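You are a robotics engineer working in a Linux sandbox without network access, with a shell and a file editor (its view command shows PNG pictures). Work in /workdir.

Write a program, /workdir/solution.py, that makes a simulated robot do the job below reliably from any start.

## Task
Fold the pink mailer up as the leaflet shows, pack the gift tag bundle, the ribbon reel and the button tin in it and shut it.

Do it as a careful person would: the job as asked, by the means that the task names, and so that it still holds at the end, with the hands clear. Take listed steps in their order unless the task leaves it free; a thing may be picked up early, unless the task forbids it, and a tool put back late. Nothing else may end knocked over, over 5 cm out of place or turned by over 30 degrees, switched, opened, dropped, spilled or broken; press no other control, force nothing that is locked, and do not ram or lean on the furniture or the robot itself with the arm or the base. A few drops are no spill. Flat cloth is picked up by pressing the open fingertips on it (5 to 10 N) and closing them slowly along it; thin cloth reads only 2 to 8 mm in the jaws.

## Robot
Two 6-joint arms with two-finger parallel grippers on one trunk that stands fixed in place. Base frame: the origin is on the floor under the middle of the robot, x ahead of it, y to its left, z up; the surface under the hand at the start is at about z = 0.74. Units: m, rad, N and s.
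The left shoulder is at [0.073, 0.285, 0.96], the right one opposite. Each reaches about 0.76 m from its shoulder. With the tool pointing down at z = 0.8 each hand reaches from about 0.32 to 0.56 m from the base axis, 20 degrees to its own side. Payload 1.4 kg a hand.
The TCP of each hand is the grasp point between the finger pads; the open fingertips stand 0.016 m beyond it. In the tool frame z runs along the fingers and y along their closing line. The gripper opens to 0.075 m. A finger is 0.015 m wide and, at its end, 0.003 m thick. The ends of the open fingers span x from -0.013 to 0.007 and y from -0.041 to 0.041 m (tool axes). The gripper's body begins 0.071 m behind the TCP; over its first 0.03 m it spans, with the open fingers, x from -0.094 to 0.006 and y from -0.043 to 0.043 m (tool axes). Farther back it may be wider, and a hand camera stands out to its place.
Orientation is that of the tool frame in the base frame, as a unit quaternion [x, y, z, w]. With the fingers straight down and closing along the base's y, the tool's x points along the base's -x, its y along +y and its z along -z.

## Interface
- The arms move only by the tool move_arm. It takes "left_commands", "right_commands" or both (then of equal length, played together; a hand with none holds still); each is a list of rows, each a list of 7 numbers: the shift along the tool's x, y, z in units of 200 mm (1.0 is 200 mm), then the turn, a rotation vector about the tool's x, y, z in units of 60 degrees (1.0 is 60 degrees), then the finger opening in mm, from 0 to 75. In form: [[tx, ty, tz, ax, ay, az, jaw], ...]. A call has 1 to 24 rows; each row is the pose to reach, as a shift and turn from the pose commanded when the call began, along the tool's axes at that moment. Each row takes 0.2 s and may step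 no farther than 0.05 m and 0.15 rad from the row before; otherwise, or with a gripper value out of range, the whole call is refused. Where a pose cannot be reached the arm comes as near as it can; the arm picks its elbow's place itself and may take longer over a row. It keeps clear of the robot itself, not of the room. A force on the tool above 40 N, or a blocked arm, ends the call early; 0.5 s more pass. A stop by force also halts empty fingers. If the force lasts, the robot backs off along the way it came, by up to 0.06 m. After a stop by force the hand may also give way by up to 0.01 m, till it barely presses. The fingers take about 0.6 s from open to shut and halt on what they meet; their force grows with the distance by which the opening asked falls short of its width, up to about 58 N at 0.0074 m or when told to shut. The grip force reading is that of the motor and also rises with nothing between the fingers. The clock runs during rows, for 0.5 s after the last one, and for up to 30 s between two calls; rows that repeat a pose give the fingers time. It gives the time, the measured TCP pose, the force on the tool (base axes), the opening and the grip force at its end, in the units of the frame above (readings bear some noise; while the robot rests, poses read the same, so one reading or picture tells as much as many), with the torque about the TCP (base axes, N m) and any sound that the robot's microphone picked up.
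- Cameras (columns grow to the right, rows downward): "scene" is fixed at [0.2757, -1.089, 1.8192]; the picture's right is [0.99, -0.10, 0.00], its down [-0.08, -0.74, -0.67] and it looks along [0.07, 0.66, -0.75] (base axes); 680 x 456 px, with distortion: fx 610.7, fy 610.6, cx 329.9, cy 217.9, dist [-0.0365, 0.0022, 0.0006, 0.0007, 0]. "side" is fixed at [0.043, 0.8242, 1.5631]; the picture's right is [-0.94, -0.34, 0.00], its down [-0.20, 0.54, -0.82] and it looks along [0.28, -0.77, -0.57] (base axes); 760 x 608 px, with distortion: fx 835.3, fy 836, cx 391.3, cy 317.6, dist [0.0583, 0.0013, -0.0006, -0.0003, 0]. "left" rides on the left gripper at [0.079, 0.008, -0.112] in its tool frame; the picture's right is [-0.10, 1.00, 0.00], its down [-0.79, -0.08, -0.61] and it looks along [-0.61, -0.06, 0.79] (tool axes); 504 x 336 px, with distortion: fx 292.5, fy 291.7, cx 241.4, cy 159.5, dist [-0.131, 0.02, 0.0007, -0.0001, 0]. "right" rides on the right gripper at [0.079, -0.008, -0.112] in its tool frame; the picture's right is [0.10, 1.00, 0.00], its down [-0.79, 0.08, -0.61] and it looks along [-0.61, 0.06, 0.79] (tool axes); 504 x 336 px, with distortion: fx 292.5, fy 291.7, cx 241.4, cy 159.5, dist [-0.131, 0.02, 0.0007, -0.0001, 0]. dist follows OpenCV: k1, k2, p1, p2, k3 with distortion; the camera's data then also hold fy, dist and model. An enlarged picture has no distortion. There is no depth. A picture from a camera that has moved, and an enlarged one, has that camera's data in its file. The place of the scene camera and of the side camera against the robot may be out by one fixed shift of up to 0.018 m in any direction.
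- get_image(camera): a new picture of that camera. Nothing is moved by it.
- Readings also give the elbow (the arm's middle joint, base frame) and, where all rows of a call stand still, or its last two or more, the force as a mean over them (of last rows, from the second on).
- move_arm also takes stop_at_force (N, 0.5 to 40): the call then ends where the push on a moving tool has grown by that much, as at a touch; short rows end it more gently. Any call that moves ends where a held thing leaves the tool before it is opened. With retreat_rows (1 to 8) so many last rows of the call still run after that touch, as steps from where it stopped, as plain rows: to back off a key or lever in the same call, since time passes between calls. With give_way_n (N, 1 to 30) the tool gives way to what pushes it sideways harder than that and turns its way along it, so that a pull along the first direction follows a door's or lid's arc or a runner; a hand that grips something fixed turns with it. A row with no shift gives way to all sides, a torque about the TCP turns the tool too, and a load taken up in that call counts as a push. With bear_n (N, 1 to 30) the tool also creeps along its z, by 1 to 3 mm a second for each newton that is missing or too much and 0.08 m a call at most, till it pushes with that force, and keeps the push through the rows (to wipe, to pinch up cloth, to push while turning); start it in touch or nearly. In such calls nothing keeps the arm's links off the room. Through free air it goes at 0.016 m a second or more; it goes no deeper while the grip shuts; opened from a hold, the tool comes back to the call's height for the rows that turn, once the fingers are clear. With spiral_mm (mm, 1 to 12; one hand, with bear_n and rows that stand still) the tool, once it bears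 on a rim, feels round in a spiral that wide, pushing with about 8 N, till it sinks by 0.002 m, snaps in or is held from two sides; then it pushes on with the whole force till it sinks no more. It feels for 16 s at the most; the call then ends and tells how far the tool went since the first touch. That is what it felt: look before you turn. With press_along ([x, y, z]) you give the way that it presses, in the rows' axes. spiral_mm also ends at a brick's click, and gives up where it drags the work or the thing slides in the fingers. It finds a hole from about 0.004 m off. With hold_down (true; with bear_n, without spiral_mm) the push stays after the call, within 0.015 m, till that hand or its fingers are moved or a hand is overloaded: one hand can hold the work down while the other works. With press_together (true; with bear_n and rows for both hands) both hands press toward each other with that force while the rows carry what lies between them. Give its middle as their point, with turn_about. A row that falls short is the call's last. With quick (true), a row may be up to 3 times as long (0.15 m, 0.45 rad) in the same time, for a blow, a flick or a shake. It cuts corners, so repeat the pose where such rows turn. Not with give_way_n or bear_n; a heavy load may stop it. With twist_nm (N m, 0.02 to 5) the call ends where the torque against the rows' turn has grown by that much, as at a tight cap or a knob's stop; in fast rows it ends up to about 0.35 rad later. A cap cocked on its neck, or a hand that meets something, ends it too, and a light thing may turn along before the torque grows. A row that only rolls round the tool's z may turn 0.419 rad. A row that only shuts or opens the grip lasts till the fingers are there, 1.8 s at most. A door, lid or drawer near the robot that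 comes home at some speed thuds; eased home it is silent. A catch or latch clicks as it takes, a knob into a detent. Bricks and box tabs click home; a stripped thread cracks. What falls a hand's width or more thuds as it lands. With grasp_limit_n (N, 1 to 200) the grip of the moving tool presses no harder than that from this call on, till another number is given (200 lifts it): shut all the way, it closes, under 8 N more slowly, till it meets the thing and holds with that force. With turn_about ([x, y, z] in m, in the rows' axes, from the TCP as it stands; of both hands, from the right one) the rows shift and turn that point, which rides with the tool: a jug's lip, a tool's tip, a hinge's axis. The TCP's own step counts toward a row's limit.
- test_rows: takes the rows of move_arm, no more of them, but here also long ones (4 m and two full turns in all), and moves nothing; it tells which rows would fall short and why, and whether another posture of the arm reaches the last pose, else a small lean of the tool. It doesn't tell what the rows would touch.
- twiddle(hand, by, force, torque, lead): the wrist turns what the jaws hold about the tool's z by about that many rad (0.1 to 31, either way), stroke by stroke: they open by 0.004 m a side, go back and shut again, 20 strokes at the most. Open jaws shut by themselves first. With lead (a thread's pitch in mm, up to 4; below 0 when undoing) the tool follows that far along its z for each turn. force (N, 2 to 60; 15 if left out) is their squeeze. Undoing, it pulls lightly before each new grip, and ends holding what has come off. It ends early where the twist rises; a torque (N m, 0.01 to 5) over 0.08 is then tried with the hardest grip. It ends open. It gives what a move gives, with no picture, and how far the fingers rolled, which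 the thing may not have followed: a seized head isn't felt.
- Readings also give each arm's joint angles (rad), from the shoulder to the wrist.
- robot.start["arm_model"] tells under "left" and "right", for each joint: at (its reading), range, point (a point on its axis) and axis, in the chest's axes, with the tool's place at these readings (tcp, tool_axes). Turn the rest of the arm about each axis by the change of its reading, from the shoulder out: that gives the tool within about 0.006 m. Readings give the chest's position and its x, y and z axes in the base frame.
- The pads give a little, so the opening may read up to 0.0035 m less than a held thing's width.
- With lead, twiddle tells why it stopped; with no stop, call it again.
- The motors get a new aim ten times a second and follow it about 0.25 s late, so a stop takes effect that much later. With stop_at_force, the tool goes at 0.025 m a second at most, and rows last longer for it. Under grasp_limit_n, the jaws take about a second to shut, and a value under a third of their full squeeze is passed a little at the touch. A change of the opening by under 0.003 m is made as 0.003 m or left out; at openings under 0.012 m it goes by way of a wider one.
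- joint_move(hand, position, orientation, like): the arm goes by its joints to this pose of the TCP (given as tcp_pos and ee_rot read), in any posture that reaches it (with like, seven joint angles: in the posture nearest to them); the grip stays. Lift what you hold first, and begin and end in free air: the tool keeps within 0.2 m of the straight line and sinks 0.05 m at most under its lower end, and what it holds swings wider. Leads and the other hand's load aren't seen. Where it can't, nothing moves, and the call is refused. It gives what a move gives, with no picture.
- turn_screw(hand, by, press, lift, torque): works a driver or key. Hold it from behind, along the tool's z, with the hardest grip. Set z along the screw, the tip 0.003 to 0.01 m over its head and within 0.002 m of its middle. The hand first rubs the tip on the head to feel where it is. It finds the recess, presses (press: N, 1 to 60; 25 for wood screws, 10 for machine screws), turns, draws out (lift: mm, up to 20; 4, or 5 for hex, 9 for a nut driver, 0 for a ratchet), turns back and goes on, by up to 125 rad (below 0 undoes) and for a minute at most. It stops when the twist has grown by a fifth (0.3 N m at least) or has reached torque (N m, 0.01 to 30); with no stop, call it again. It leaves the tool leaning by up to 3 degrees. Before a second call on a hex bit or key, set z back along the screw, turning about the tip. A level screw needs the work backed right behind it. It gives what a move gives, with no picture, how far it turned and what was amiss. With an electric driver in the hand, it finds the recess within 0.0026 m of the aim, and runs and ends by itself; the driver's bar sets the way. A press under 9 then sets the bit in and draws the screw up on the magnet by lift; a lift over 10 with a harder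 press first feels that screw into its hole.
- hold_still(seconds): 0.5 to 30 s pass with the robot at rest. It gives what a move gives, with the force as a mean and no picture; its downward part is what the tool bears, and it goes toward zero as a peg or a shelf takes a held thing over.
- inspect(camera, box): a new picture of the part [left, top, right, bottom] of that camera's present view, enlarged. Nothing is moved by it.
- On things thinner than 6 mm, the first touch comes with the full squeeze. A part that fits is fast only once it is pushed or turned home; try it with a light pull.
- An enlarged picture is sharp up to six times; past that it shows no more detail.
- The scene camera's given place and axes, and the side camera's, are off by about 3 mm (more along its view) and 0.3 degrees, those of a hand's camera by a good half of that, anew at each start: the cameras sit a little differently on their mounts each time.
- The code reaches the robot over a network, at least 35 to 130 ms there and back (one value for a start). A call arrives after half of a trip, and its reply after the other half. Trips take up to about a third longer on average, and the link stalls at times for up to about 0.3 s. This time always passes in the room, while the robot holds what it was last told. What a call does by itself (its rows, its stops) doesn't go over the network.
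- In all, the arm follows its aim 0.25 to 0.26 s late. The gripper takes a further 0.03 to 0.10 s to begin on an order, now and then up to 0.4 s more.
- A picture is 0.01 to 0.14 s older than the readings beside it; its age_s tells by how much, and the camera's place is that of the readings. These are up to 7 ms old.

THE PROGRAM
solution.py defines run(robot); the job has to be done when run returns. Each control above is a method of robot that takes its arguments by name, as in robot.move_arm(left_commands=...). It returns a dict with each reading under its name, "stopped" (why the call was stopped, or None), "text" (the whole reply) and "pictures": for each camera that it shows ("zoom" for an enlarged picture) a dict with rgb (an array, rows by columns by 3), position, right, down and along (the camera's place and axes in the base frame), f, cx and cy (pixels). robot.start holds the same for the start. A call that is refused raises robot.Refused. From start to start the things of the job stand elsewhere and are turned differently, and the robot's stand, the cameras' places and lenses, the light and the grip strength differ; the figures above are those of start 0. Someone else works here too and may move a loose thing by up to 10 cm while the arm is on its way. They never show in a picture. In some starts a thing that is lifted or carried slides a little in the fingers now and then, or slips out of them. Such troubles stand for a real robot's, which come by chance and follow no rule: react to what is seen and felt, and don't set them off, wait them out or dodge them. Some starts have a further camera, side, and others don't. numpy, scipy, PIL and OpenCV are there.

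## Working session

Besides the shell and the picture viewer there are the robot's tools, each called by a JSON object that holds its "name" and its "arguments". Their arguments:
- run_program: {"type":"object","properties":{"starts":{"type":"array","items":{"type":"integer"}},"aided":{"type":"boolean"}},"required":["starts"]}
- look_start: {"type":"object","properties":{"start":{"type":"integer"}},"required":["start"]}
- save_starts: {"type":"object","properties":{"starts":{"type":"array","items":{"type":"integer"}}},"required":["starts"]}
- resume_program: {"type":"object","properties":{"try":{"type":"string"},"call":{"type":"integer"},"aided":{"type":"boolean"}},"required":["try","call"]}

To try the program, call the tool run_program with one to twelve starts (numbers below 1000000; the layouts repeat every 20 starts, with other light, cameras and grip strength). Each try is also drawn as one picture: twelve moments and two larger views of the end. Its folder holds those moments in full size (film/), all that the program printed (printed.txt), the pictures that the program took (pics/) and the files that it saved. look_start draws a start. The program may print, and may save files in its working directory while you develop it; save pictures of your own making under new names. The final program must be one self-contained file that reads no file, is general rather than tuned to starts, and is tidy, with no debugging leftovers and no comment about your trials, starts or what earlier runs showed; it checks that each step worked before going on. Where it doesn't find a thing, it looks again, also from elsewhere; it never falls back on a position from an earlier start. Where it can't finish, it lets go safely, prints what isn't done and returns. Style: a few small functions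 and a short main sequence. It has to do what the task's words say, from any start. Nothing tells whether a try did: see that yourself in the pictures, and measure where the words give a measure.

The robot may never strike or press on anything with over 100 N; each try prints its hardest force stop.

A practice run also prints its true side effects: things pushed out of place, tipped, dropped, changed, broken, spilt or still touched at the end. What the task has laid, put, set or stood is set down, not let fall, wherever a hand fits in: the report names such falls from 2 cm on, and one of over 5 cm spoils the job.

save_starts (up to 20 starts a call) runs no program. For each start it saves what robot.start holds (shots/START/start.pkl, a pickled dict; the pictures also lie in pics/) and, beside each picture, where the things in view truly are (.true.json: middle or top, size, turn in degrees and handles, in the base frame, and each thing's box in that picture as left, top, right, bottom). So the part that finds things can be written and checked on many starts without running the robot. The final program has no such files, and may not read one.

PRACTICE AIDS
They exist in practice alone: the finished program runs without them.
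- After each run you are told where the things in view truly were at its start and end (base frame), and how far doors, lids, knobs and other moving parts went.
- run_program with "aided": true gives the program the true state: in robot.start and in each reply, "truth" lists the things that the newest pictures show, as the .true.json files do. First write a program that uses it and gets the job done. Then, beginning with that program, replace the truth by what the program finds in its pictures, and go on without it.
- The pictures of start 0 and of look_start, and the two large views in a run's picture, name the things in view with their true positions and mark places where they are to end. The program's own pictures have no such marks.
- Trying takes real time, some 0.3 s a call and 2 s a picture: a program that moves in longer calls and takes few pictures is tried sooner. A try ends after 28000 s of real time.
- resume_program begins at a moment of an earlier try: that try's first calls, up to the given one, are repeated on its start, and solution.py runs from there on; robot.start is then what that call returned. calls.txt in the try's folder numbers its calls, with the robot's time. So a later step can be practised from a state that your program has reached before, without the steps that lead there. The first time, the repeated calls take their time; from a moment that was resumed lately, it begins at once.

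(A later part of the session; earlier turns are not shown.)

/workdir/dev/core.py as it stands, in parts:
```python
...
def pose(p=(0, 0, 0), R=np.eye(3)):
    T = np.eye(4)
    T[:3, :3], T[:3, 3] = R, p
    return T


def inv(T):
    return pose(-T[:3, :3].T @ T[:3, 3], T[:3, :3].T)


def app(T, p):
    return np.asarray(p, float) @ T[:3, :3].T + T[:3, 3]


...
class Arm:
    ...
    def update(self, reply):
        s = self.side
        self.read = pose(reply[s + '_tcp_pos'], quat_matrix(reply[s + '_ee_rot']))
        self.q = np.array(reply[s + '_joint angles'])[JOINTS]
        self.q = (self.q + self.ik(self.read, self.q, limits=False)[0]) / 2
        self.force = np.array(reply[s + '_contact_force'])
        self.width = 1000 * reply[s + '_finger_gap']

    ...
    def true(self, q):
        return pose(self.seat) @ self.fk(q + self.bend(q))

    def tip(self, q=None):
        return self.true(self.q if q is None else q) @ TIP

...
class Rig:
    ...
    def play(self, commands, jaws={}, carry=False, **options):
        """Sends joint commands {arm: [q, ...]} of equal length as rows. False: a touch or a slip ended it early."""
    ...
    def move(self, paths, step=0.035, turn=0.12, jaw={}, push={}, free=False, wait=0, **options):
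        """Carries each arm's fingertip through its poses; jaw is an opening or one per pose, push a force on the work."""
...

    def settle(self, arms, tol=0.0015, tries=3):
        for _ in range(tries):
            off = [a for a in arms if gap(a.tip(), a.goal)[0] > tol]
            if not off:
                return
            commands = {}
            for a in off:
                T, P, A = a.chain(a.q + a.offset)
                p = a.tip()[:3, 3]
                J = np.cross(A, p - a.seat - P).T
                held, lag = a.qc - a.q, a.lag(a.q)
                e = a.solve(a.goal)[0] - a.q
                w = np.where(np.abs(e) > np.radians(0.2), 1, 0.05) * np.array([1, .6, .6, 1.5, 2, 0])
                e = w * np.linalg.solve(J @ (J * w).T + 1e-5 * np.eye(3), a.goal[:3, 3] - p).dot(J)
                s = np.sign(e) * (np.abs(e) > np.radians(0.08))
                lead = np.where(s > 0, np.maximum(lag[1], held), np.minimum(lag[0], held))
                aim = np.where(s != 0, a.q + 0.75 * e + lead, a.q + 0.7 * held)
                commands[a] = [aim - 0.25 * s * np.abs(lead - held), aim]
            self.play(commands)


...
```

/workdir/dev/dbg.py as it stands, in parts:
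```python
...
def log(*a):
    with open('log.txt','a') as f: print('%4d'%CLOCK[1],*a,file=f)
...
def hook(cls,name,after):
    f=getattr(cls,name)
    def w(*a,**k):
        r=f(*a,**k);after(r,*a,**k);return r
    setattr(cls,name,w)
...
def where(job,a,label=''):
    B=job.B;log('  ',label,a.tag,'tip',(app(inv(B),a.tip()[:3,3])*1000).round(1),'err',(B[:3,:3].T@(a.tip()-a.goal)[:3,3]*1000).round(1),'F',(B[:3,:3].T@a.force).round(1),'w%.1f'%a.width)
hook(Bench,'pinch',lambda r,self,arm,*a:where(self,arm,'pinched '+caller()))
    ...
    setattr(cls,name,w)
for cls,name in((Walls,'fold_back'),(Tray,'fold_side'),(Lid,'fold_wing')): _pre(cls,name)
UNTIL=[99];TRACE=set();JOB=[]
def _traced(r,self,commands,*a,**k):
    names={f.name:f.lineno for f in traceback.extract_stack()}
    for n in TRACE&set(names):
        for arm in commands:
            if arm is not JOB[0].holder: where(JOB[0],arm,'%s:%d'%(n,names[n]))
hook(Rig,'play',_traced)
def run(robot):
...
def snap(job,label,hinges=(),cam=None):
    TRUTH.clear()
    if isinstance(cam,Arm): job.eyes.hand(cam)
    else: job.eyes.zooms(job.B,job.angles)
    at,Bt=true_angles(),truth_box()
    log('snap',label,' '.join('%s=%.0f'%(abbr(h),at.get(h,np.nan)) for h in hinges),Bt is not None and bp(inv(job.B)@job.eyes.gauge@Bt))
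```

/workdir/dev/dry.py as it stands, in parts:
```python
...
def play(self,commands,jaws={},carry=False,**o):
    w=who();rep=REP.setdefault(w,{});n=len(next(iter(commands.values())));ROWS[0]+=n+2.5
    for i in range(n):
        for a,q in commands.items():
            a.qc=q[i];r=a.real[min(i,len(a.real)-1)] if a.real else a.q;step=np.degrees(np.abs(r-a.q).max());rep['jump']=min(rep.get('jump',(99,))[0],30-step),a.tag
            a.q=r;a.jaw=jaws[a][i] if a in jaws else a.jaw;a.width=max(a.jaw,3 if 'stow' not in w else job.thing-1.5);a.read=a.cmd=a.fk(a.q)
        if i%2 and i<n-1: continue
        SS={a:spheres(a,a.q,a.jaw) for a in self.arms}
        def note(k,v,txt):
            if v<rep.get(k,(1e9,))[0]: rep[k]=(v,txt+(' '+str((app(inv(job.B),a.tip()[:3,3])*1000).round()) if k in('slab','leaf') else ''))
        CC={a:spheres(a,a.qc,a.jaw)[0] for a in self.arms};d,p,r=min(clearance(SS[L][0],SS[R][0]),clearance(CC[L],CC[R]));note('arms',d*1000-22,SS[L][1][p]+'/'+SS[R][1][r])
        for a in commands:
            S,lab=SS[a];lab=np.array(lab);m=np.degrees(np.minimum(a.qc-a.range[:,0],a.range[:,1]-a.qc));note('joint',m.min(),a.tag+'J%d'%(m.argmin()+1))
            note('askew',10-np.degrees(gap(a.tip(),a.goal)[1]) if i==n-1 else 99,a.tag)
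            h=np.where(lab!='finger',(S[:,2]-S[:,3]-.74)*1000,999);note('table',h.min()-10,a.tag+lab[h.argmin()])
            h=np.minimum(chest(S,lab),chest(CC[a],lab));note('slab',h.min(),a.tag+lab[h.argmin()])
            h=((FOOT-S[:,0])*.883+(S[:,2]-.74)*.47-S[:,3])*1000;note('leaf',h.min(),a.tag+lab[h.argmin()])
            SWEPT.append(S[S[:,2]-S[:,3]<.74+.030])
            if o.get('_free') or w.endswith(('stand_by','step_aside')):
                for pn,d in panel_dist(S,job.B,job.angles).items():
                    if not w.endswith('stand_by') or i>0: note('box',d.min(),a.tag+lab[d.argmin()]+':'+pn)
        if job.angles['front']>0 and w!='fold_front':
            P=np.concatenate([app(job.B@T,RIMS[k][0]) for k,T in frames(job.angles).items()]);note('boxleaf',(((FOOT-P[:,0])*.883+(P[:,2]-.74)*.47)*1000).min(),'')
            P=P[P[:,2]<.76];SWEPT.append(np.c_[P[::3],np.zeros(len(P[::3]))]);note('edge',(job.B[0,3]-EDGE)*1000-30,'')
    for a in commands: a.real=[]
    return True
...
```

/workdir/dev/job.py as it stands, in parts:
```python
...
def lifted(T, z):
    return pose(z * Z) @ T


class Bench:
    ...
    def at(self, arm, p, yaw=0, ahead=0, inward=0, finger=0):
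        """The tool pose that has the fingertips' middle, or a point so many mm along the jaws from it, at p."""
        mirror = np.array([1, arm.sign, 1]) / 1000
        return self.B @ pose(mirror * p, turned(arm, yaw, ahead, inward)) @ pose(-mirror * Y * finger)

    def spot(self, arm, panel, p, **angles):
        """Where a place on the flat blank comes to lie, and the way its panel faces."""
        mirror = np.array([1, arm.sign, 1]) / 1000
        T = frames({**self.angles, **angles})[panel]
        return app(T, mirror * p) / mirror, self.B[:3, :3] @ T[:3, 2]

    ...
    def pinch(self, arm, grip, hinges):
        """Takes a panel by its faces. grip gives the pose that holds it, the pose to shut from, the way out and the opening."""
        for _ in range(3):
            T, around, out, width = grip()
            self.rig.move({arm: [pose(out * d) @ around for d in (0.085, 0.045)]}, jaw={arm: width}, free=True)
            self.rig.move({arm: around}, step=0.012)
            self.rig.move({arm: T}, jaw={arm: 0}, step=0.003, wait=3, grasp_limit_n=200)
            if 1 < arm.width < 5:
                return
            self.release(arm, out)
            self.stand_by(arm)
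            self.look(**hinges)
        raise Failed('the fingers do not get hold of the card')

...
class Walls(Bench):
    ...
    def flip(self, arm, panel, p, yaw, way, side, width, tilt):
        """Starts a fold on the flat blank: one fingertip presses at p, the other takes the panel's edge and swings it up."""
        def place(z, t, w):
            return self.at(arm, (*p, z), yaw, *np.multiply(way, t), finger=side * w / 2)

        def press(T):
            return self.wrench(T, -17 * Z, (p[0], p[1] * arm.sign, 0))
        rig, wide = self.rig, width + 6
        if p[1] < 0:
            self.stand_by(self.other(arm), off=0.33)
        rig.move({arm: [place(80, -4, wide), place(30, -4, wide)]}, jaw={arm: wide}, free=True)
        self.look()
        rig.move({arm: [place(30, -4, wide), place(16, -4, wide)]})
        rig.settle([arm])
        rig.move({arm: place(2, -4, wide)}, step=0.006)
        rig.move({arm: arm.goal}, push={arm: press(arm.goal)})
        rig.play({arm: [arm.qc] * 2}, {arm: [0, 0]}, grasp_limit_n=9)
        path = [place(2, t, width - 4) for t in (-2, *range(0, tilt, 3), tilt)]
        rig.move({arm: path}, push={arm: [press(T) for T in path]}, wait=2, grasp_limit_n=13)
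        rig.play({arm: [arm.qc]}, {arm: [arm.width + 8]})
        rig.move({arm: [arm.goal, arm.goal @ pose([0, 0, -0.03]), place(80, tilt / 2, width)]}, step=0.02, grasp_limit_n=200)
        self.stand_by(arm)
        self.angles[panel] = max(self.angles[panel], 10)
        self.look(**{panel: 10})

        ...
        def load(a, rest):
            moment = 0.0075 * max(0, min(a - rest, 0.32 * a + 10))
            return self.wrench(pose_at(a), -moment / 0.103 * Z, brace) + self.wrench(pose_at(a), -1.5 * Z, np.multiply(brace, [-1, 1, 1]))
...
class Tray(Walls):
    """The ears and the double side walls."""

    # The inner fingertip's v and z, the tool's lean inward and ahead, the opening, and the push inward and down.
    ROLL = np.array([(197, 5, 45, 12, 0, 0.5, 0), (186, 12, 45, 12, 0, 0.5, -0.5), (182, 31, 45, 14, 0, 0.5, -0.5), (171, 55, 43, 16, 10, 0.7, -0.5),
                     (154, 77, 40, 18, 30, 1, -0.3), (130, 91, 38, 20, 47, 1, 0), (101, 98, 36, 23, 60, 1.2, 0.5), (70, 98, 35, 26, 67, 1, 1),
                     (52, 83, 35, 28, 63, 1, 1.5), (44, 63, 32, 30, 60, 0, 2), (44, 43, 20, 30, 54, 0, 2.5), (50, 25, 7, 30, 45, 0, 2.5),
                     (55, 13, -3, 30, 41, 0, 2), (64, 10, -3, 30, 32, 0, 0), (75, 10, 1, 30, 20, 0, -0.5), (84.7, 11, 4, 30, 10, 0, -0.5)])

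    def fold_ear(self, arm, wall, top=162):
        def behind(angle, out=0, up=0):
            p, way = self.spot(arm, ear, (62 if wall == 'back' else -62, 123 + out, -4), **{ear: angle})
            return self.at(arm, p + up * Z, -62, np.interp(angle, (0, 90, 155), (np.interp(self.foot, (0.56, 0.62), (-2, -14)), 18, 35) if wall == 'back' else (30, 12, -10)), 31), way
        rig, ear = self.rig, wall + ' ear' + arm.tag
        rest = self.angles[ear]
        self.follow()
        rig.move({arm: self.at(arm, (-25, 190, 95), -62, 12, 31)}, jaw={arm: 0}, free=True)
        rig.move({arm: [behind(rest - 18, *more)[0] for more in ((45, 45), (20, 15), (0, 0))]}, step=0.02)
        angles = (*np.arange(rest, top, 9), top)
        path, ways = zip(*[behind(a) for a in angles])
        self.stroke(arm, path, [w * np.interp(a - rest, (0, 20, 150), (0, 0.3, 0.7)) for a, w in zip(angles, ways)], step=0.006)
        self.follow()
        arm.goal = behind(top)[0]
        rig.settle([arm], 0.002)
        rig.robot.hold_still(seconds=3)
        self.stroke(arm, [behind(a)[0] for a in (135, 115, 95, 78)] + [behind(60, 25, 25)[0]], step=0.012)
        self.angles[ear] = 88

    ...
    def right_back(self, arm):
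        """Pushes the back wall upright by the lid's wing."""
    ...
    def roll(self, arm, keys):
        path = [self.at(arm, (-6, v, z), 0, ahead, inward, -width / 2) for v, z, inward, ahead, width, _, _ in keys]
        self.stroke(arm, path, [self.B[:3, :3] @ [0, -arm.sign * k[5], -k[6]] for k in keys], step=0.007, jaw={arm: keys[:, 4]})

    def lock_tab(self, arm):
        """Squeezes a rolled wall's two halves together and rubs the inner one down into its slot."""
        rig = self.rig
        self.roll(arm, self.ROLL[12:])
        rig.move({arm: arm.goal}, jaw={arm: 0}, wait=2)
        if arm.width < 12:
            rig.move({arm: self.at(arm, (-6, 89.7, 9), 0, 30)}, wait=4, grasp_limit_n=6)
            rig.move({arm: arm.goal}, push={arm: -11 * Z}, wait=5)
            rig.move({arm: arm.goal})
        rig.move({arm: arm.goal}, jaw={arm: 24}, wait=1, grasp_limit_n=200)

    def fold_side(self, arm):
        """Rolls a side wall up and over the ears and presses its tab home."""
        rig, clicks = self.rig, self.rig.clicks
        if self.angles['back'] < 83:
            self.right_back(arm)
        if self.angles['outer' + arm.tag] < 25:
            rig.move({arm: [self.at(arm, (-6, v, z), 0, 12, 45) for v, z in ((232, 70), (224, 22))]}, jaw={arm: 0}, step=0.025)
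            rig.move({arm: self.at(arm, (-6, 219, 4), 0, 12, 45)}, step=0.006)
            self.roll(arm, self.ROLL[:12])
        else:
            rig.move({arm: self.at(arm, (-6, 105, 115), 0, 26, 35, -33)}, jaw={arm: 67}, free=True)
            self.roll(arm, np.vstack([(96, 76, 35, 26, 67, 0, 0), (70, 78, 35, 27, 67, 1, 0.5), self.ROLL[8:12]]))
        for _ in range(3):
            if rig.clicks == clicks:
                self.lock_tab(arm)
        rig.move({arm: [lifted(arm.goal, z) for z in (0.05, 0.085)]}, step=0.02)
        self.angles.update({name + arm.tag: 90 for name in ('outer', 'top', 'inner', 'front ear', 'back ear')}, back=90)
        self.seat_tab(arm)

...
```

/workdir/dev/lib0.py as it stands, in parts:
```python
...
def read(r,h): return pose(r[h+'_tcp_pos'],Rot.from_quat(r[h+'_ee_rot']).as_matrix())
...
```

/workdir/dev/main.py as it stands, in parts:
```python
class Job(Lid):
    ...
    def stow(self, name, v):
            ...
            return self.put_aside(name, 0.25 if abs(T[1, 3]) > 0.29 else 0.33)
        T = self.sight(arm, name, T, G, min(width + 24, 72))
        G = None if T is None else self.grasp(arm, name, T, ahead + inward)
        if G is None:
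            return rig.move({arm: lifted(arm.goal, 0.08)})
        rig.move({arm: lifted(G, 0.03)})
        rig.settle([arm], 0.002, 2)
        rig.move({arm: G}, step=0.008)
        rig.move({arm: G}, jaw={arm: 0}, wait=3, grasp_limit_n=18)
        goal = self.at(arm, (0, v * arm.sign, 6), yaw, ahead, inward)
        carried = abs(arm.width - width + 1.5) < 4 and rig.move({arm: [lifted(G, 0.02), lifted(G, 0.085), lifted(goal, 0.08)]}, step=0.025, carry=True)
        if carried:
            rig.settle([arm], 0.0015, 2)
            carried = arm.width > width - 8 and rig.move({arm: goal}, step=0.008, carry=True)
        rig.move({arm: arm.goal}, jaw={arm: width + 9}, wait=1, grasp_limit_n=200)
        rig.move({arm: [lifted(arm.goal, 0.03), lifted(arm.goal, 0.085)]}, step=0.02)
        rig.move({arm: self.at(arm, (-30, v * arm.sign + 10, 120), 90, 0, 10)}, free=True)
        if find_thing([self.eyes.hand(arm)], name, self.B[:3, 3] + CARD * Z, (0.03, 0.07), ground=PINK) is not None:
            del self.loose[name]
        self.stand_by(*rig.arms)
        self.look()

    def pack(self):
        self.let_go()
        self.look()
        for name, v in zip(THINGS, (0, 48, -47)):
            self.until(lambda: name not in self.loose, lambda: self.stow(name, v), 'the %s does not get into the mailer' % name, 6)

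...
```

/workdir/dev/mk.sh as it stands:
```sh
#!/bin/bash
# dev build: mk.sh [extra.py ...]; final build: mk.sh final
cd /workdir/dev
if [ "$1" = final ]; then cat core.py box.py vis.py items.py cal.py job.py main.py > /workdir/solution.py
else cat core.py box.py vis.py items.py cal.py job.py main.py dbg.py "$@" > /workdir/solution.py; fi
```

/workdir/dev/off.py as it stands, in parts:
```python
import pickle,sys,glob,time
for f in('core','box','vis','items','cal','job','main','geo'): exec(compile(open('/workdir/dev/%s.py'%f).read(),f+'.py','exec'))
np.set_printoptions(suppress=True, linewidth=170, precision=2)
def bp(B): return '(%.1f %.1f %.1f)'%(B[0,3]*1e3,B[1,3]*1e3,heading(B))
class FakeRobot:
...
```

{"name": "resume_program", "arguments": {"try": "069_start1", "call": 335, "aided": true}}

```text
start 1: the program ran to its end; ended at 633 s after 131 calls; force stops 0; side effects: none; picture: runs/072_start1/film.png
truly, at the start (base frame, m): pink mailer middle [0.405, -0.036, 0.741], turned -103.0 degrees; gift tag bundle middle [0.417, 0.226, 0.748], turned -166.0 degrees; pink mailer inside top [0.409, -0.037, 0.743], turned -103.0 degrees; ribbon reel middle [0.456, -0.34, 0.748], turned -132.0 degrees; button tin middle [0.591, -0.317, 0.748], turned 127.0 degrees; pink mailer front wall middle [0.329, -0.019, 0.741], turned to 0.0 degrees (shut 90.0, open 0.0); pink mailer right inner wall middle [0.366, -0.211, 0.741], turned to 0.0 degrees (shut 90.0, open 0.0); pink mailer left front ear middle [0.354, 0.09, 0.741], turned to -0.0 degrees (shut 90.0, open 0.0); pink mailer right wall top middle [0.372, -0.183, 0.741], turned to -0.0 degrees (shut 90.0, open 0.0); pink mailer right outer wall middle [0.379, -0.154, 0.741], turned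 to -0.0 degrees (shut 90.0, open 0.0); pink mailer right front ear middle [0.306, -0.129, 0.741], turned to -0.0 degrees (shut 90.0, open 0.0); pink mailer left outer wall middle [0.431, 0.081, 0.741], turned to -0.0 degrees (shut 90.0, open 0.0); pink mailer right back ear middle [0.455, -0.163, 0.741], turned to 0.0 degrees (shut 90.0, open 0.0); pink mailer left wall top middle [0.437, 0.11, 0.741], turned to -0.0 degrees (shut 90.0, open 0.0); pink mailer left inner wall middle [0.444, 0.138, 0.741], turned to -0.0 degrees (shut 90.0, open 0.0); pink mailer right lid wing middle [0.534, -0.169, 0.741], turned to 0.0 degrees (shut 90.0, open 0.0)
truly, at the end (base frame, m): pink mailer middle [0.433, -0.002, 0.741], turned -90.0 degrees; gift tag bundle middle [0.424, 0.306, 0.748], turned -166.0 degrees; pink mailer inside top [0.437, -0.002, 0.743], turned -90.0 degrees; ribbon reel middle [0.456, -0.34, 0.748], turned -132.0 degrees; button tin middle [0.591, -0.317, 0.748], turned 127.0 degrees; pink mailer right lid wing middle [0.484, -0.104, 0.845], turned to 1.1 degrees (shut 90.0, open 0.0); pink mailer left lid wing middle [0.488, 0.098, 0.845], turned to -7.9 degrees (shut 90.0, open 0.0); pink mailer right wall top middle [0.432, -0.092, 0.794], turned to 94.5 degrees (shut 90.0, open 0.0); pink mailer left wall top middle [0.433, 0.088, 0.795], turned to 81.0 degrees (shut 90.0, open 0.0); pink mailer right outer wall middle [0.432, -0.096, 0.768], turned to 89.5 degrees (shut 90.0, open 0.0); pink mailer left outer wall middle [0.434, 0.091, 0.768], turned to 89.5 degrees (shut 90.0, open 0.0); pink mailer right inner wall middle [0.432, -0.089, 0.768], turned to 84.7 degrees (shut 90.0, open 0.0); pink mailer left front ear middle [0.404, 0.088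, 0.767], turned to 89.4 degrees (shut 90.0, open 0.0); pink mailer left inner wall middle [0.433, 0.084, 0.77], turned to 98.1 degrees (shut 90.0, open 0.0); pink mailer right back ear middle [0.462, -0.093, 0.767], turned to 89.4 degrees (shut 90.0, open 0.0); pink mailer left back ear middle [0.463, 0.088, 0.767], turned to 89.4 degrees (shut 90.0, open 0.0)
truly, parts that move: pink mailer front wall turns from 90 (shut) to 0 (open) degrees: 0 at the start, 0 to 153.9 on the way, 89.8 at the end; pink mailer right inner wall turns from 90 (shut) to 0 (open) degrees: 0 at the start, 0 to 110 on the way, 84.7 at the end; pink mailer left front ear turns from 90 (shut) to 0 (open) degrees: -0 at the start, -49.8 to 160.6 on the way, 89.4 at the end; pink mailer right wall top turns from 90 (shut) to 0 (open) degrees: -0 at the start, -0.8 to 98.6 on the way, 94.5 at the end; pink mailer right outer wall turns from 90 (shut) to 0 (open) degrees: -0 at the start, -0.2 to 90.5 on the way, 89.5 at the end; pink mailer right front ear turns from 90 (shut) to 0 (open) degrees: -0 at the start, -49.8 to 156.7 on the way, 89.4 at the end; pink mailer left outer wall turns from 90 (shut) to 0 (open) degrees: -0 at the start, -0.2 to 90.2 on the way, 89.5 at the end; pink mailer right back ear turns from 90 (shut) to 0 (open) degrees: 0 at the start, -22.3 to 164.3 on the way, 89.4 at the end
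FAILED the gift tag bundle does not get into the mailer @ pack
```

```bash
cd /workdir/runs; sed -e 's/  */ /g' -e 's/\[ /[/g' 071_start13/log.txt | cut -c1-130; sed -e 's/  */ /g' -e 's/\[ /[/g' 072_start1/log.txt | head -24 | cut -c1-130;  sed -e 's/  */ /g' -e 's/\[ /[/g' 070_start6/log.txt | grep -E "look|flip:" | tail -42| cut -c1-110
```

```text
 321 RESUMED /workdir/runs/069_start13/ck4_321.json 0.0265
 329 look right_back/look (420.5 -2.2 -0.5) err(0.4 -0.2 0.4) back=89/90
 332 key3 R tip [-2. -174.8 48.3] err [3.1 -0.1 -3.5] F [6.3 -2.2 -3. ] w13.2
 334 snap key3 oR=18 tR=8 iR=36 feR=96 beR=90 back=89 front=92 (-0.5 1.3 0.6)
 335 key5 R tip [1.3 -146.9 77. ] err [2.4 1.6 -0.4] F [7.2 -2. -2.8] w47.1
 337 snap key5 oR=50 tR=8 iR=38 feR=96 beR=90 back=89 front=90 (-0.4 1.3 0.6)
 338 key6 R tip [0.9 -122.1 80.5] err [0. 3.1 -1.3] F [7.2 -0.7 -1.7] w59.8
 340 snap key6 oR=70 tR=8 iR=38 feR=96 beR=90 back=89 front=90 (-0.4 1.3 0.6)
 341 key7 R tip [1.5 -96.3 78.1] err [-0.9 1.1 -2.6] F [5.3 -0.9 1. ] w66.9
 343 snap key7 oR=87 tR=8 iR=38 feR=96 beR=90 back=89 front=90 (-0.4 1.3 0.6)
 344 key8 R tip [1.3 -79.8 64.2] err [-1.2 -2. -2.9] F [0.6 -3.6 4.2] w63.8
 346 snap key8 oR=90 tR=15 iR=52 feR=96 beR=90 back=nan front=90 (-0.4 1.3 0.6)
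 347 key9 R tip [1. -70.6 46.9] err [-1. -1.1 -2.3] F [1.5 -0.9 5.2] w60.9
 349 snap key9 oR=90 tR=15 iR=80 feR=96 beR=90 back=89 front=90 (-0.4 1.3 0.6)
 350 key10 R tip [-4.4 -72.2 28.5] err [-3. -2.8 -6.5] F [-5.2 -3.7 4. ] w54.1
 352 snap key10 oR=73 tR=10 iR=102 feR=96 beR=90 back=89 front=90 (-0.4 1.3 0.6)
 353 key11 R tip [-8. -74.2 19.5] err [-3.3 -1.9 -3.1] F [-2.9 -5.3 2.9] w47.1
 355 snap key11 oR=81 tR=-0 iR=123 feR=106 beR=90 back=89 front=92 (-1.5 1.2 -0.4)
 356 lock_tab:1125 R tip [0.2 -73.5 18.9] err [6. 16.2 8.2] F [3.9 7.1 -1.4] w45.5
 357 snap rolled oR=81 tR=-4 iR=127 feR=102 beR=90 back=89 front=92 (0.5 3.3 1.6)
 358 lock_tab:1126 R tip [-0.4 -74.6 17.6] err [5.5 15.1 6.9] F [0.5 4.7 3.4] w45.3
 359 lock_tab:1131 R tip [-0.4 -74.7 17.5] err [5.5 15. 6.9] F [0.1 4.6 3.5] w45.3
 360 lock_tab:1125 R tip [-3. -83.2 9.5] err [2.9 6.5 -1.2] F [4.9 13.2 -3.7] w38.9
 361 snap rolled oR=88 tR=-2 iR=137 feR=89 beR=89 back=89 front=92 (-1.4 -6.8 0.6)
 362 lock_tab:1126 R tip [-3.8 -83.8 9.2] err [2.1 5.9 -1.5] F [4.5 11.9 -1. ] w38.9
 363 lock_tab:1131 R tip [-3.9 -83.8 9.1] err [2. 5.8 -1.6] F [4.4 11. -0.5] w38.9
 364 lock_tab:1125 R tip [-4.5 -85.3 8.9] err [1.3 4.4 -1.8] F [5. 10.9 -4.9] w38.7
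 365 snap rolled oR=88 tR=-3 iR=138 feR=89 beR=89 back=88 front=91 (-3.3 -8.8 0.6)
 366 lock_tab:1126 R tip [-4.9 -85.8 8.5] err [1. 3.9 -2.2] F [5.9 11. -1. ] w38.7
 367 lock_tab:1131 R tip [-5.3 -86.1 8.3] err [0.5 3.6 -2.4] F [5.3 10.3 -1.2] w38.7
 388 look seat_tab/look (418.6 -18.7 -0.6) moved(-1.5 -5.5 -0.3) err(-0.3 1.2 0.2) back=83/84 oR=59/? tR=37/4 iR=33/83
 390 FAILED x @ fold_sides/fold/fold_side t=538 real=206 feL=96 front=90 beL=86 oL=4 tL=1 back=84 iL=13 tR=4 wL=-8 lid=-1 iR=83 ba
 335 RESUMED /workdir/runs/069_start1/ck5_335.json 0.0476
 342 look pack/look (422.1 0.1 -0.3) err(-0.5 -0.4 -0.1) tL=90/81 iL=90/98
 343 stow:1380 L tip [-132.7 300.3 209. ] err [1.1 1.1 -1. ] F [0.3 -0.4 -3.8] w70.2
 343 stow:1380 R tip [-132.6 -299.8 210.1] err [-2.2 1. 0.1] F [0.9 0.7 -4.1] w70.2
 347 thing find tag 0.91 (404.0 327.0 -165.0) (420.0 319.0 -166) z8
 347 thing find reel 0.86 (445.0 -337.0 0.0) (456.0 -340.0 -132) z8
 347 thing find tin 0.91 (581.0 -313.0 0.0) (591.0 -317.0 127) z8
 348 stow:1388 L tip [-58.6 316.9 43.4] err [-9.8 -2. -6.7] F [1.4 0.2 2.8] w61.2
 349 thing sight tag 0.91 (411.0 325.0 -165.0) (420.0 319.0 -166) z8
 350 stow:1392 L tip [-6.8 322.6 36.4] err [6.1 -2.3 2.4] F [-5.7 -1.5 2.8] w61.2
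 351 stow:1393 L tip [-10.6 325. 33.8] err [2.4 0.2 -0.2] F [1.4 -0.2 1.7] w61.2
 352 stow:1393 L tip [-13.2 324.9 33.1] err [-0.3 0. -0.9] F [5.9 -0.2 -3.3] w61.2
 353 stow:1394 L tip [-11.3 323.1 3.7] err [1.6 -1.8 -0.3] F [1.1 0. 3.7] w61.2
 354 stow:1395 L tip [-9.1 324.3 5.2] err [3.8 -0.6 1.2] F [2.5 0.5 -1.9] w43.2
 355 stow:1401 L tip [-13.1 325.2 3.6] err [-0.2 0.3 -0.4] F [2.6 -0.8 -1.6] w46.2
 356 stow:1402 L tip [-9.2 324.6 89.9] err [3.7 -0.2 0.9] F [-0.1 0.6 -5.3] w46.2
 357 stow:1403 L tip [-28.5 5.8 122.4] err [1.5 -4.2 2.4] F [-8.9 6.2 -2.3] w46.2
 358 thing stow tag 0.14 False (421.0 318.0 -165) z8
 359 stow:1406 L tip [-20.1 204.4 123.6] err [1.1 -0.5 -1.4] F [6.6 -0.5 -0.8] w60.2
 359 stow:1406 R tip [-16. -205.1 124.5] err [2.9 -0. -0.5] F [-6.4 -0.9 0. ] w60.2
 363 look stow/look (422.1 0.6 -0.3) err(-0.5 0.1 -0.1) tL=90/81 iL=90/98
 364 stow:1380 L tip [-133.9 299.8 209.5] err [-0.2 1.1 -0.5] F [-0.6 -1.5 -3.8] w70.2
 364 stow:1380 R tip [-132.1 -300.1 208.1] err [-1.6 1.2 -1.9] F [0.7 0.3 -3.2] w70.2
 368 thing find tag 0.91 (405.0 326.0 -165.0) (421.0 318.0 -165) z8
 178 flip:956 R tip [-76.3 53.6 10.5] err [-1.4 -1.4 -3. ] F [0.5 4.7 -2.4] w72.1
 179 flip:956 R tip [-76.3 52.8 10.8] err [-1.4 -2.2 -2.7] F [0.8 1.8 -3.1] w72.1
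 180 flip:956 R tip [-74.5 57.2 13. ] err [0.4 2.2 -0.4] F [2. 4.3 -2.9] w72.1
 181 flip:957 R tip [-73.2 59.2 6.2] err [1.7 4.2 6.7] F [-0.5 -1.1 9.9] w71.7
 182 flip:958 R tip [-78.1 59.5 3.1] err [-3.2 4.5 3.6] F [2.2 -2.8 26.8] w71.4
 183 flip:959 R tip [-79.6 58.2 2.2] err [-4.7 3.2 2.7] F [1.4 -0. 27.5] w62.6
 184 flip:961 R tip [-60.4 58.9 12.3] err [5.4 3.9 -5.2] F [-0.3 -2.7 19.6] w35.0
 185 flip:962 R tip [-63.1 58.4 14.5] err [2.8 3.4 -3. ] F [-1.1 -2.4 20.1] w42.3
 186 flip:963 R tip [-74. 60.1 89.9] err [-3.1 5.1 1.3] F [5.8 9. 0.5] w43.4
 187 flip:964 R tip [-16.6 -204.2 122.9] err [6.5 0.5 -2.1] F [4.8 0.3 0. ] w60.5
 191 look flip/look (320.6 -4.1 1.5) moved(-4.6 -0.7 0.6) err(-0.9 0.3 -0.4) front=8/9
 192 flip:970 L tip [17.6 106.1 43.9] err [-2.4 1.1 -6.1] F [-3.4 4.7 0.8] w0.0
 192 flip:970 R tip [22.6 -99.3 47.7] err [2.6 5.7 -2.3] F [-3.6 -3.7 1.6] w0.0
 196 look drag/look (320.8 -4.2 1.5) err(-0.7 0.2 -0.4)
 197 flip:970 L tip [18.5 107.6 25.1] err [-1.5 2.6 -4.9] F [1.6 -0.2 3.8] w0.0
 197 flip:970 R tip [20.4 -104.9 25.7] err [0.4 0.1 -4.3] F [1.1 -0.4 2.9] w0.0
 198 flip:970 L tip [13.6 108.7 1.9] err [-6.4 3.7 -1.1] F [-0.4 1.1 9. ] w0.0
 198 flip:970 R tip [21.8 -103.3 5.8] err [1.8 1.7 2.8] F [-1.8 -1. 8.5] w0.0
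 199 flip:970 L tip [14.8 109.5 1.9] err [-5.2 4.5 -1.1] F [-8.6 5.2 12.9] w0.0
 199 flip:970 R tip [21.2 -103.8 5.2] err [1.2 1.2 2.2] F [0.2 -0. 9.3] w0.0
 200 flip:970 L tip [27.6 111.9 1.8] err [-14.5 5.5 -1.2] F [-10.3 1.7 14.4] w0.0
 200 flip:970 R tip [23.5 -101.2 5.1] err [1.7 1.4 2.1] F [-6.1 -5.1 14.3] w0.0
 201 flip:970 L tip [36.5 114.2 73. ] err [8.9 2.3 1.2] F [-0.4 0.9 -3.6] w39.9
 201 flip:970 R tip [38.1 -94.3 81.2] err [14.6 6.9 6.1] F [0.1 0.1 -2.9] w39.9
 202 flip:970 L tip [-14.3 208.8 124.7] err [4.1 3.6 -0.3] F [1.4 -0.6 -3.7] w59.8
 202 flip:970 R tip [-11.5 -203.9 123.8] err [10.1 0.9 -1.2] F [0.4 0.7 -5.1] w59.8
 206 look drag/look (325.9 -1.7 -0.5) err(0.4 0.6 -0.4)
 207 flip:952 L tip [-25.5 332.4 121.5] err [-2.9 2.6 -3.5] F [-5.1 -2.4 -1.4] w59.8
 208 flip:953 R tip [-78.3 51.9 24.1] err [-3.4 -3.1 -3.4] F [0. -0.6 2. ] w72.1
 212 look flip/look (325.9 -0.8 -0.5) err(0.4 1.5 -0.4)
 213 flip:955 R tip [-78.2 53.8 9.3] err [-3.3 -1.2 -4.1] F [-0.1 -1.9 2. ] w72.1
 214 flip:956 R tip [-75.6 55.9 9.9] err [-0.7 0.9 -3.6] F [1.8 3.9 -2.7] w72.1
 215 flip:956 R tip [-75.6 52. 14. ] err [-0.7 -3. 0.5] F [1.2 1.9 -3.9] w72.1
 216 flip:956 R tip [-74.3 55.7 13.5] err [0.6 0.7 -0. ] F [0.7 2.5 -2.4] w72.1
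 217 flip:957 R tip [-74.2 57.1 5.8] err [0.7 2.1 6.3] F [0. -2.5 7.9] w71.7
 218 flip:958 R tip [-78. 57.2 3. ] err [-3. 2.2 3.5] F [3.1 -2.8 26.7] w71.4
 219 flip:959 R tip [-79.2 56.8 2.9] err [-4.3 1.8 3.4] F [0.6 -3.1 26.5] w62.3
 220 flip:961 R tip [-71.6 55.5 16.6] err [-5.7 0.5 -0.9] F [-5.3 -6.3 19.9] w49.0
 221 flip:962 R tip [-74.5 55.5 18.1] err [-8.6 0.5 0.6] F [-0. 1.4 20.2] w56.0
 222 flip:963 R tip [-73. 59.5 89.6] err [-2.1 4.5 1.1] F [5.6 7.9 -0.2] w57.0
 223 flip:964 R tip [-14.5 -204.5 123.6] err [3.9 0.7 -1.4] F [6.1 -0.2 -1.1] w59.8
 227 look flip/look (327.8 -2.8 -0.9) err(-0.7 0.5 0.2) front=15/16
```

```bash
cd /workdir/runs; grep "stow:1395\|stow:1401\|thing sight" 072_start1/log.txt | sed -e 's/  */ /g' | cut -c1-120; python3 - <<'E'
import json,glob
for s in (0,1,2,7,15,21):
    o={}
    for f in glob.glob('/workdir/shots/%d/pics/*.true.json'%s):
        t=json.load(open(f));t=t if isinstance(t,list) else t['things']
        for x in t:
            if x['name'] in('gift tag bundle','ribbon reel','button tin'): o[x['name']]=x['size']
    print(s,o)
E
ls 072_start1/film
```

```text
 349 thing sight tag 0.91 (411.0 325.0 -165.0) (420.0 319.0 -166) z8
 354 stow:1395 L tip [ -9.1 324.3 5.2] err [ 3.8 -0.6 1.2] F [ 2.5 0.5 -1.9] w43.2
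 355 stow:1401 L tip [-13.1 325.2 3.6] err [-0.2 0.3 -0.4] F [ 2.6 -0.8 -1.6] w46.2
 370 thing sight tag 0.92 (409.0 321.0 -168.0) (421.0 318.0 -165) z8
 374 stow:1395 L tip [-15.3 320.5 4.1] err [-0.5 0.1 0.1] F [ 3.2 0. -4.6] w41.6
 375 stow:1401 L tip [-10.9 319.3 5.6] err [ 3.9 -1. 1.6] F [2.4 0. 0.8] w46.2
 390 thing sight tag 0.90 (409.0 319.0 -165.0) (421.0 315.0 -166) z8
 394 stow:1395 L tip [-16.3 318.2 3.7] err [-1.5 -0.1 -0.3] F [-1.5 0.7 -0.4] w43.2
 395 stow:1401 L tip [-15.1 317.5 4. ] err [-0.2 -0.8 -0. ] F [-1.8 0.1 0.2] w46.2
 410 thing sight tag 0.91 (408.0 318.0 -165.0) (421.0 315.0 -166) z8
 414 stow:1395 L tip [-13.9 316.5 4.7] err [ 2. -0.8 0.7] F [ 2.3 -0.3 -4.4] w43.2
 415 stow:1401 L tip [-15.9 316.8 3.2] err [-0. -0.5 -0.8] F [ 0.3 0.3 -2. ] w46.2
 430 thing sight tag 0.91 (412.0 315.0 -165.0) (422.0 312.0 -165) z8
 434 stow:1395 L tip [ -7.5 313.8 6.3] err [ 4.3 -0.5 2.3] F [1.9 0.3 0. ] w43.2
 435 stow:1401 L tip [-13.8 314.1 3.9] err [-2.1 -0.2 -0.1] F [ 0.7 0.3 -0.5] w46.2
 450 thing sight tag 0.90 (413.0 313.0 -165.0) (423.0 309.0 -165) z8
 455 stow:1395 L tip [ -8.6 311.5 5.2] err [ 2.1 -0.8 1.2] F [1.3 0.9 0. ] w43.2
 456 stow:1401 L tip [ -8.6 310.2 5. ] err [ 2.1 -2. 1. ] F [1.8 0.4 0.5] w46.2
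0 {'gift tag bundle': [0.067, 0.037, 0.016], 'ribbon reel': [0.05, 0.05, 0.016], 'button tin': [0.048, 0.048, 0.016]}
1 {'gift tag bundle': [0.067, 0.037, 0.016], 'ribbon reel': [0.05, 0.05, 0.016], 'button tin': [0.048, 0.048, 0.016]}
2 {'gift tag bundle': [0.067, 0.037, 0.016], 'ribbon reel': [0.05, 0.05, 0.016], 'button tin': [0.048, 0.048, 0.016]}
7 {'gift tag bundle': [0.067, 0.037, 0.016], 'ribbon reel': [0.05, 0.05, 0.016], 'button tin': [0.048, 0.048, 0.016]}
15 {'gift tag bundle': [0.067, 0.037, 0.016], 'ribbon reel': [0.05, 0.05, 0.016], 'button tin': [0.048, 0.048, 0.016]}
21 {'gift tag bundle': [0.067, 0.037, 0.016], 'ribbon reel': [0.05, 0.05, 0.016], 'button tin': [0.048, 0.048, 0.016]}
00_0s.png
01_25s.png
02_65s.png
03_94s.png
04_121s.png
05_174s.png
06_225s.png
07_315s.png
08_392s.png
09_486s.png
10_612s.png
11_633s.png
```

```bash
cd /workdir/dev; python3 - <<'E'
s=open('core.py').read()
s=s.replace('''    def settle(self''','''    def jaws(self, arm, opening, rows=2, **options):
        """Opens or shuts a hand where it stands."""
        self.play({arm: [arm.qc] * rows}, {arm: [opening] * rows}, **options)

    def settle(self''')
open('core.py','w').write(s)

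s=open('job.py').read()
s=s.replace("rig.play({arm: [arm.qc] * 2}, {arm: [0, 0]}, grasp_limit_n=9)","rig.jaws(arm, 0, grasp_limit_n=9)").replace("rig.play({arm: [arm.qc]}, {arm: [arm.width + 8]})","rig.jaws(arm, arm.width + 8, 1)")
a=s.index('    # The inner fingertip');b=s.index('    def fold_ear(')
s=s[:a]+'''    # The inner fingertip's v and z, the tool's lean inward and ahead, the opening, and the push inward and down.
    LIFT = np.array([(197, 5, 45, 12, 0, 0.5, 0), (186, 12, 45, 12, 0, 0.5, -0.5), (182, 31, 45, 14, 0, 0.5, -0.5), (171, 50, 43, 16, 10, 0.7, -0.5)])
    TUCK = np.array([(55, 30, 12, 30, 46, 0, 2.5), (55, 13, -3, 30, 41, 0, 2), (64, 10, -3, 30, 32, 0, 0), (75, 10, 1, 30, 20, 0, -0.5), (84.7, 11, 4, 30, 10, 0, -0.5)])
    # The same, but for the tip: the outer wall's and the top's angles, how far the inner wall gives, and the place on it (mm from the top).
    OVER = np.array([(36, 0, 12, 32, 40, 18, 30, 1, -0.3), (52, 0, 12, 19, 38, 20, 40, 1, 0), (70, 0, 12, 15, 36, 24, 50, 1.3, 0.3),
                     (90, 10, 15, 14, 35, 28, 55, 2, 1.2), (90, 55, 20, 14, 33, 30, 55, 1.5, 3), (90, 92, 20, 17, 28, 30, 50, 0, 3)])

'''+s[b:]
s=s.replace("self.roll(arm, self.ROLL[12:])","self.roll(arm, self.TUCK[1:])")
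a=s.index('    def fold_side(');b=s.index('        for _ in range(3):\n            if rig.clicks')
s=s[:a]+'''    def fold_side(self, arm):
        """Rolls a side wall up and over the ears and presses its tab home. It pushes close to the narrow top, or that would not crease."""
        def key(o, t, more, d, *rest, off=0):
            angles = dict(zip(hinges, (o, max(t, top + 3), inner + more)))
            return (*self.spot(arm, hinges[2], (0, 153.3 + d, -off), **angles)[0][1:], *rest)
        rig, clicks, hinges = self.rig, self.rig.clicks, [name + arm.tag for name in ('outer', 'top', 'inner')]
        if self.angles['back'] < 83:
            self.right_back(arm)
        outer, top, inner = (self.angles[h] for h in hinges)
        keys = [key(*k) for k in self.OVER if k[0] > min(outer, 85)]
        if outer < 25:
            rig.move({arm: [self.at(arm, (-6, v, z), 0, 12, 45) for v, z in ((232, 70), (224, 22))]}, jaw={arm: 0}, step=0.025)
            rig.move({arm: self.at(arm, (-6, 219, 4), 0, 12, 45)}, step=0.006)
            self.roll(arm, [*self.LIFT, *keys, self.TUCK[0]])
        else:
            rig.move({arm: self.at(arm, (-6, 160, 105), 0, 20, 38)}, jaw={arm: 45}, free=True)
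            self.roll(arm, [key(outer, 0, 0, 15, 38, 22, 45, 0, 0, off=off) for off in (22, 0)] + keys + [self.TUCK[0]])
'''+s[b:]
s=s.replace("step=0.007, jaw={arm: keys[:, 4]})","step=0.007, jaw={arm: [k[4] for k in keys]})")
open('job.py','w').write(s)

s=open('main.py').read()
s=s.replace('''        rig.move({arm: G}, jaw={arm: 0}, wait=3, grasp_limit_n=18)
        goal = self.at(arm, (0, v * arm.sign, 6), yaw, ahead, inward)
''','''        rig.jaws(arm, width + 8)
        rig.jaws(arm, 0, 4, grasp_limit_n=18)
        goal, home = (self.at(arm, (2, s * v * arm.sign, 6.5), yaw, ahead, inward) for s in (1.15, 1))
''').replace("rig.move({arm: goal}, step=0.008, carry=True)","rig.move({arm: [goal, home]}, step=0.006, carry=True)").replace("(0, 48, -47)","(0, 46, -45)")
s=s.replace("rig.move({arm: arm.goal}, jaw={arm: width + 9}, wait=1, grasp_limit_n=200)","rig.jaws(arm, width + 9, grasp_limit_n=200)")
s=s.replace("(-30, v * arm.sign + 10, 120)","(-36, v * arm.sign + 10, 120)")
open('main.py','w').write(s)
E
sed -i "s/a.real=\[\]$/a.real=[]/" dry.py; python3 dry.py 0.605 | grep -E "stow|sight|shove|FAIL|roll|side|tab|Err"; grep -n "fold_side" job.py; python3 - <<'E'
exec(open('/workdir/dev/off.py').read())
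job=load('069_start13/ck4_321');a=job.right
for top,inner in((0,14),(0,21),(34,70)):
    print([tuple(job.spot(a,'innerR',(0,153.3+d,0),outerR=o,topR=max(t,top+3),innerR=inner+m)[0][1:].round()) for o,t,m,d,*_ in job.OVER])
E
```

```text
fold_front/bend            table=-7(Rrail)
seat_tab                   arms=13(finger/finger) box=9(Rfinger:flap)
stow                       box=-3(Lfinger:flap)
378:    def fold_side(self, arm):
415:    def fold_sides(self):
418:            self.fold_side(arm)
[(np.float64(156.0), np.float64(65.0)), (np.float64(134.0), np.float64(68.0)), (np.float64(113.0), np.float64(73.0)), (np.float64(84.0), np.float64(73.0)), (np.float64(73.0), np.float64(60.0)), (np.float64(72.0), np.float64(46.0))]
[(np.float64(153.0), np.float64(67.0)), (np.float64(132.0), np.float64(68.0)), (np.float64(111.0), np.float64(73.0)), (np.float64(83.0), np.float64(72.0)), (np.float64(73.0), np.float64(59.0)), (np.float64(73.0), np.float64(44.0))]
[(np.float64(110.0), np.float64(54.0)), (np.float64(107.0), np.float64(55.0)), (np.float64(94.0), np.float64(57.0)), (np.float64(76.0), np.float64(54.0)), (np.float64(78.0), np.float64(48.0)), (np.float64(85.0), np.float64(37.0))]
```

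```bash
cd /workdir/dev; python3 - <<'E'
s=open('main.py').read()
s=s.replace("rig.move({arm: [lifted(arm.goal, 0.03), lifted(arm.goal, 0.085)]}, step=0.02)","rig.move({arm: [lifted(arm.goal, 0.03), lifted(arm.goal, 0.075), pose([-0.04, 0, 0.095]) @ arm.goal]}, step=0.02)")
open('main.py','w').write(s)
s=open('dbg.py').read()
s=s.replace("hook(Rig,'play',_traced)","""    for n in set(SNAP)&set(names): snap(JOB[0],n,[h+a.tag*(h in('wing','outer','top','inner')) for a in list(commands)[:1] for h in SNAP[n]])
SNAP={}
hook(Rig,'play',_traced)""")
s=s.replace("""log('  ',label,a.tag,'tip',(app(inv(B),a.tip()[:3,3])*1000).round(1),'err',(B[:3,:3].T@(a.tip()-a.goal)[:3,3]*1000).round(1),'F',(B[:3,:3].T@a.force).round(1),'w%.1f'%a.width)""",
"""f=lambda v:'(%.0f %.0f %.0f)'%tuple(v);log(label,a.tag,f(app(inv(B),a.tip()[:3,3])*1000),'e'+f(B[:3,:3].T@(a.tip()-a.goal)[:3,3]*1000),'F'+f(B[:3,:3].T@a.force),'w%.1f'%a.width)""")
s=s.replace("if arm is not JOB[0].holder: where(JOB[0],arm,'%s:%d'%(n,names[n]))","if arm is not JOB[0].holder and not {'stand_by','step_aside','lay'}&set(names): where(JOB[0],arm,'~%s:%d'%(n,names[n]))")
s=s.replace("for n in set(SNAP)&set(names): snap","for n in set(SNAP)&set(names) if not {'stand_by','settle'}&set(names) else []: snap")
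s=s.replace("((Walls,'fold_back'),(Tray,'fold_side'),(Lid,'fold_wing'))","((Walls,'fold_back'),(Tray,'fold_side'),(Lid,'fold_wing'),(Lid,'lower_lid'))")
open('dbg.py','w').write(s)
E
cat > x1.py <<'E'
TRACE|={'flip','stow','shove','fold_side','fold_wing','fold_flap','lower_lid'}
SNAP.update(roll=('outer','top','inner'),lower_lid=('lid','flap'))
E
python3 dry.py 0.655 | grep -E "stow|sight|shove|FAIL|roll|side|tab|Err"; ./mk.sh x1.py
```

```text
fold_front/bend            table=-7(Rrail)
seat_tab                   arms=13(finger/finger) box=9(Rfinger:flap)
```

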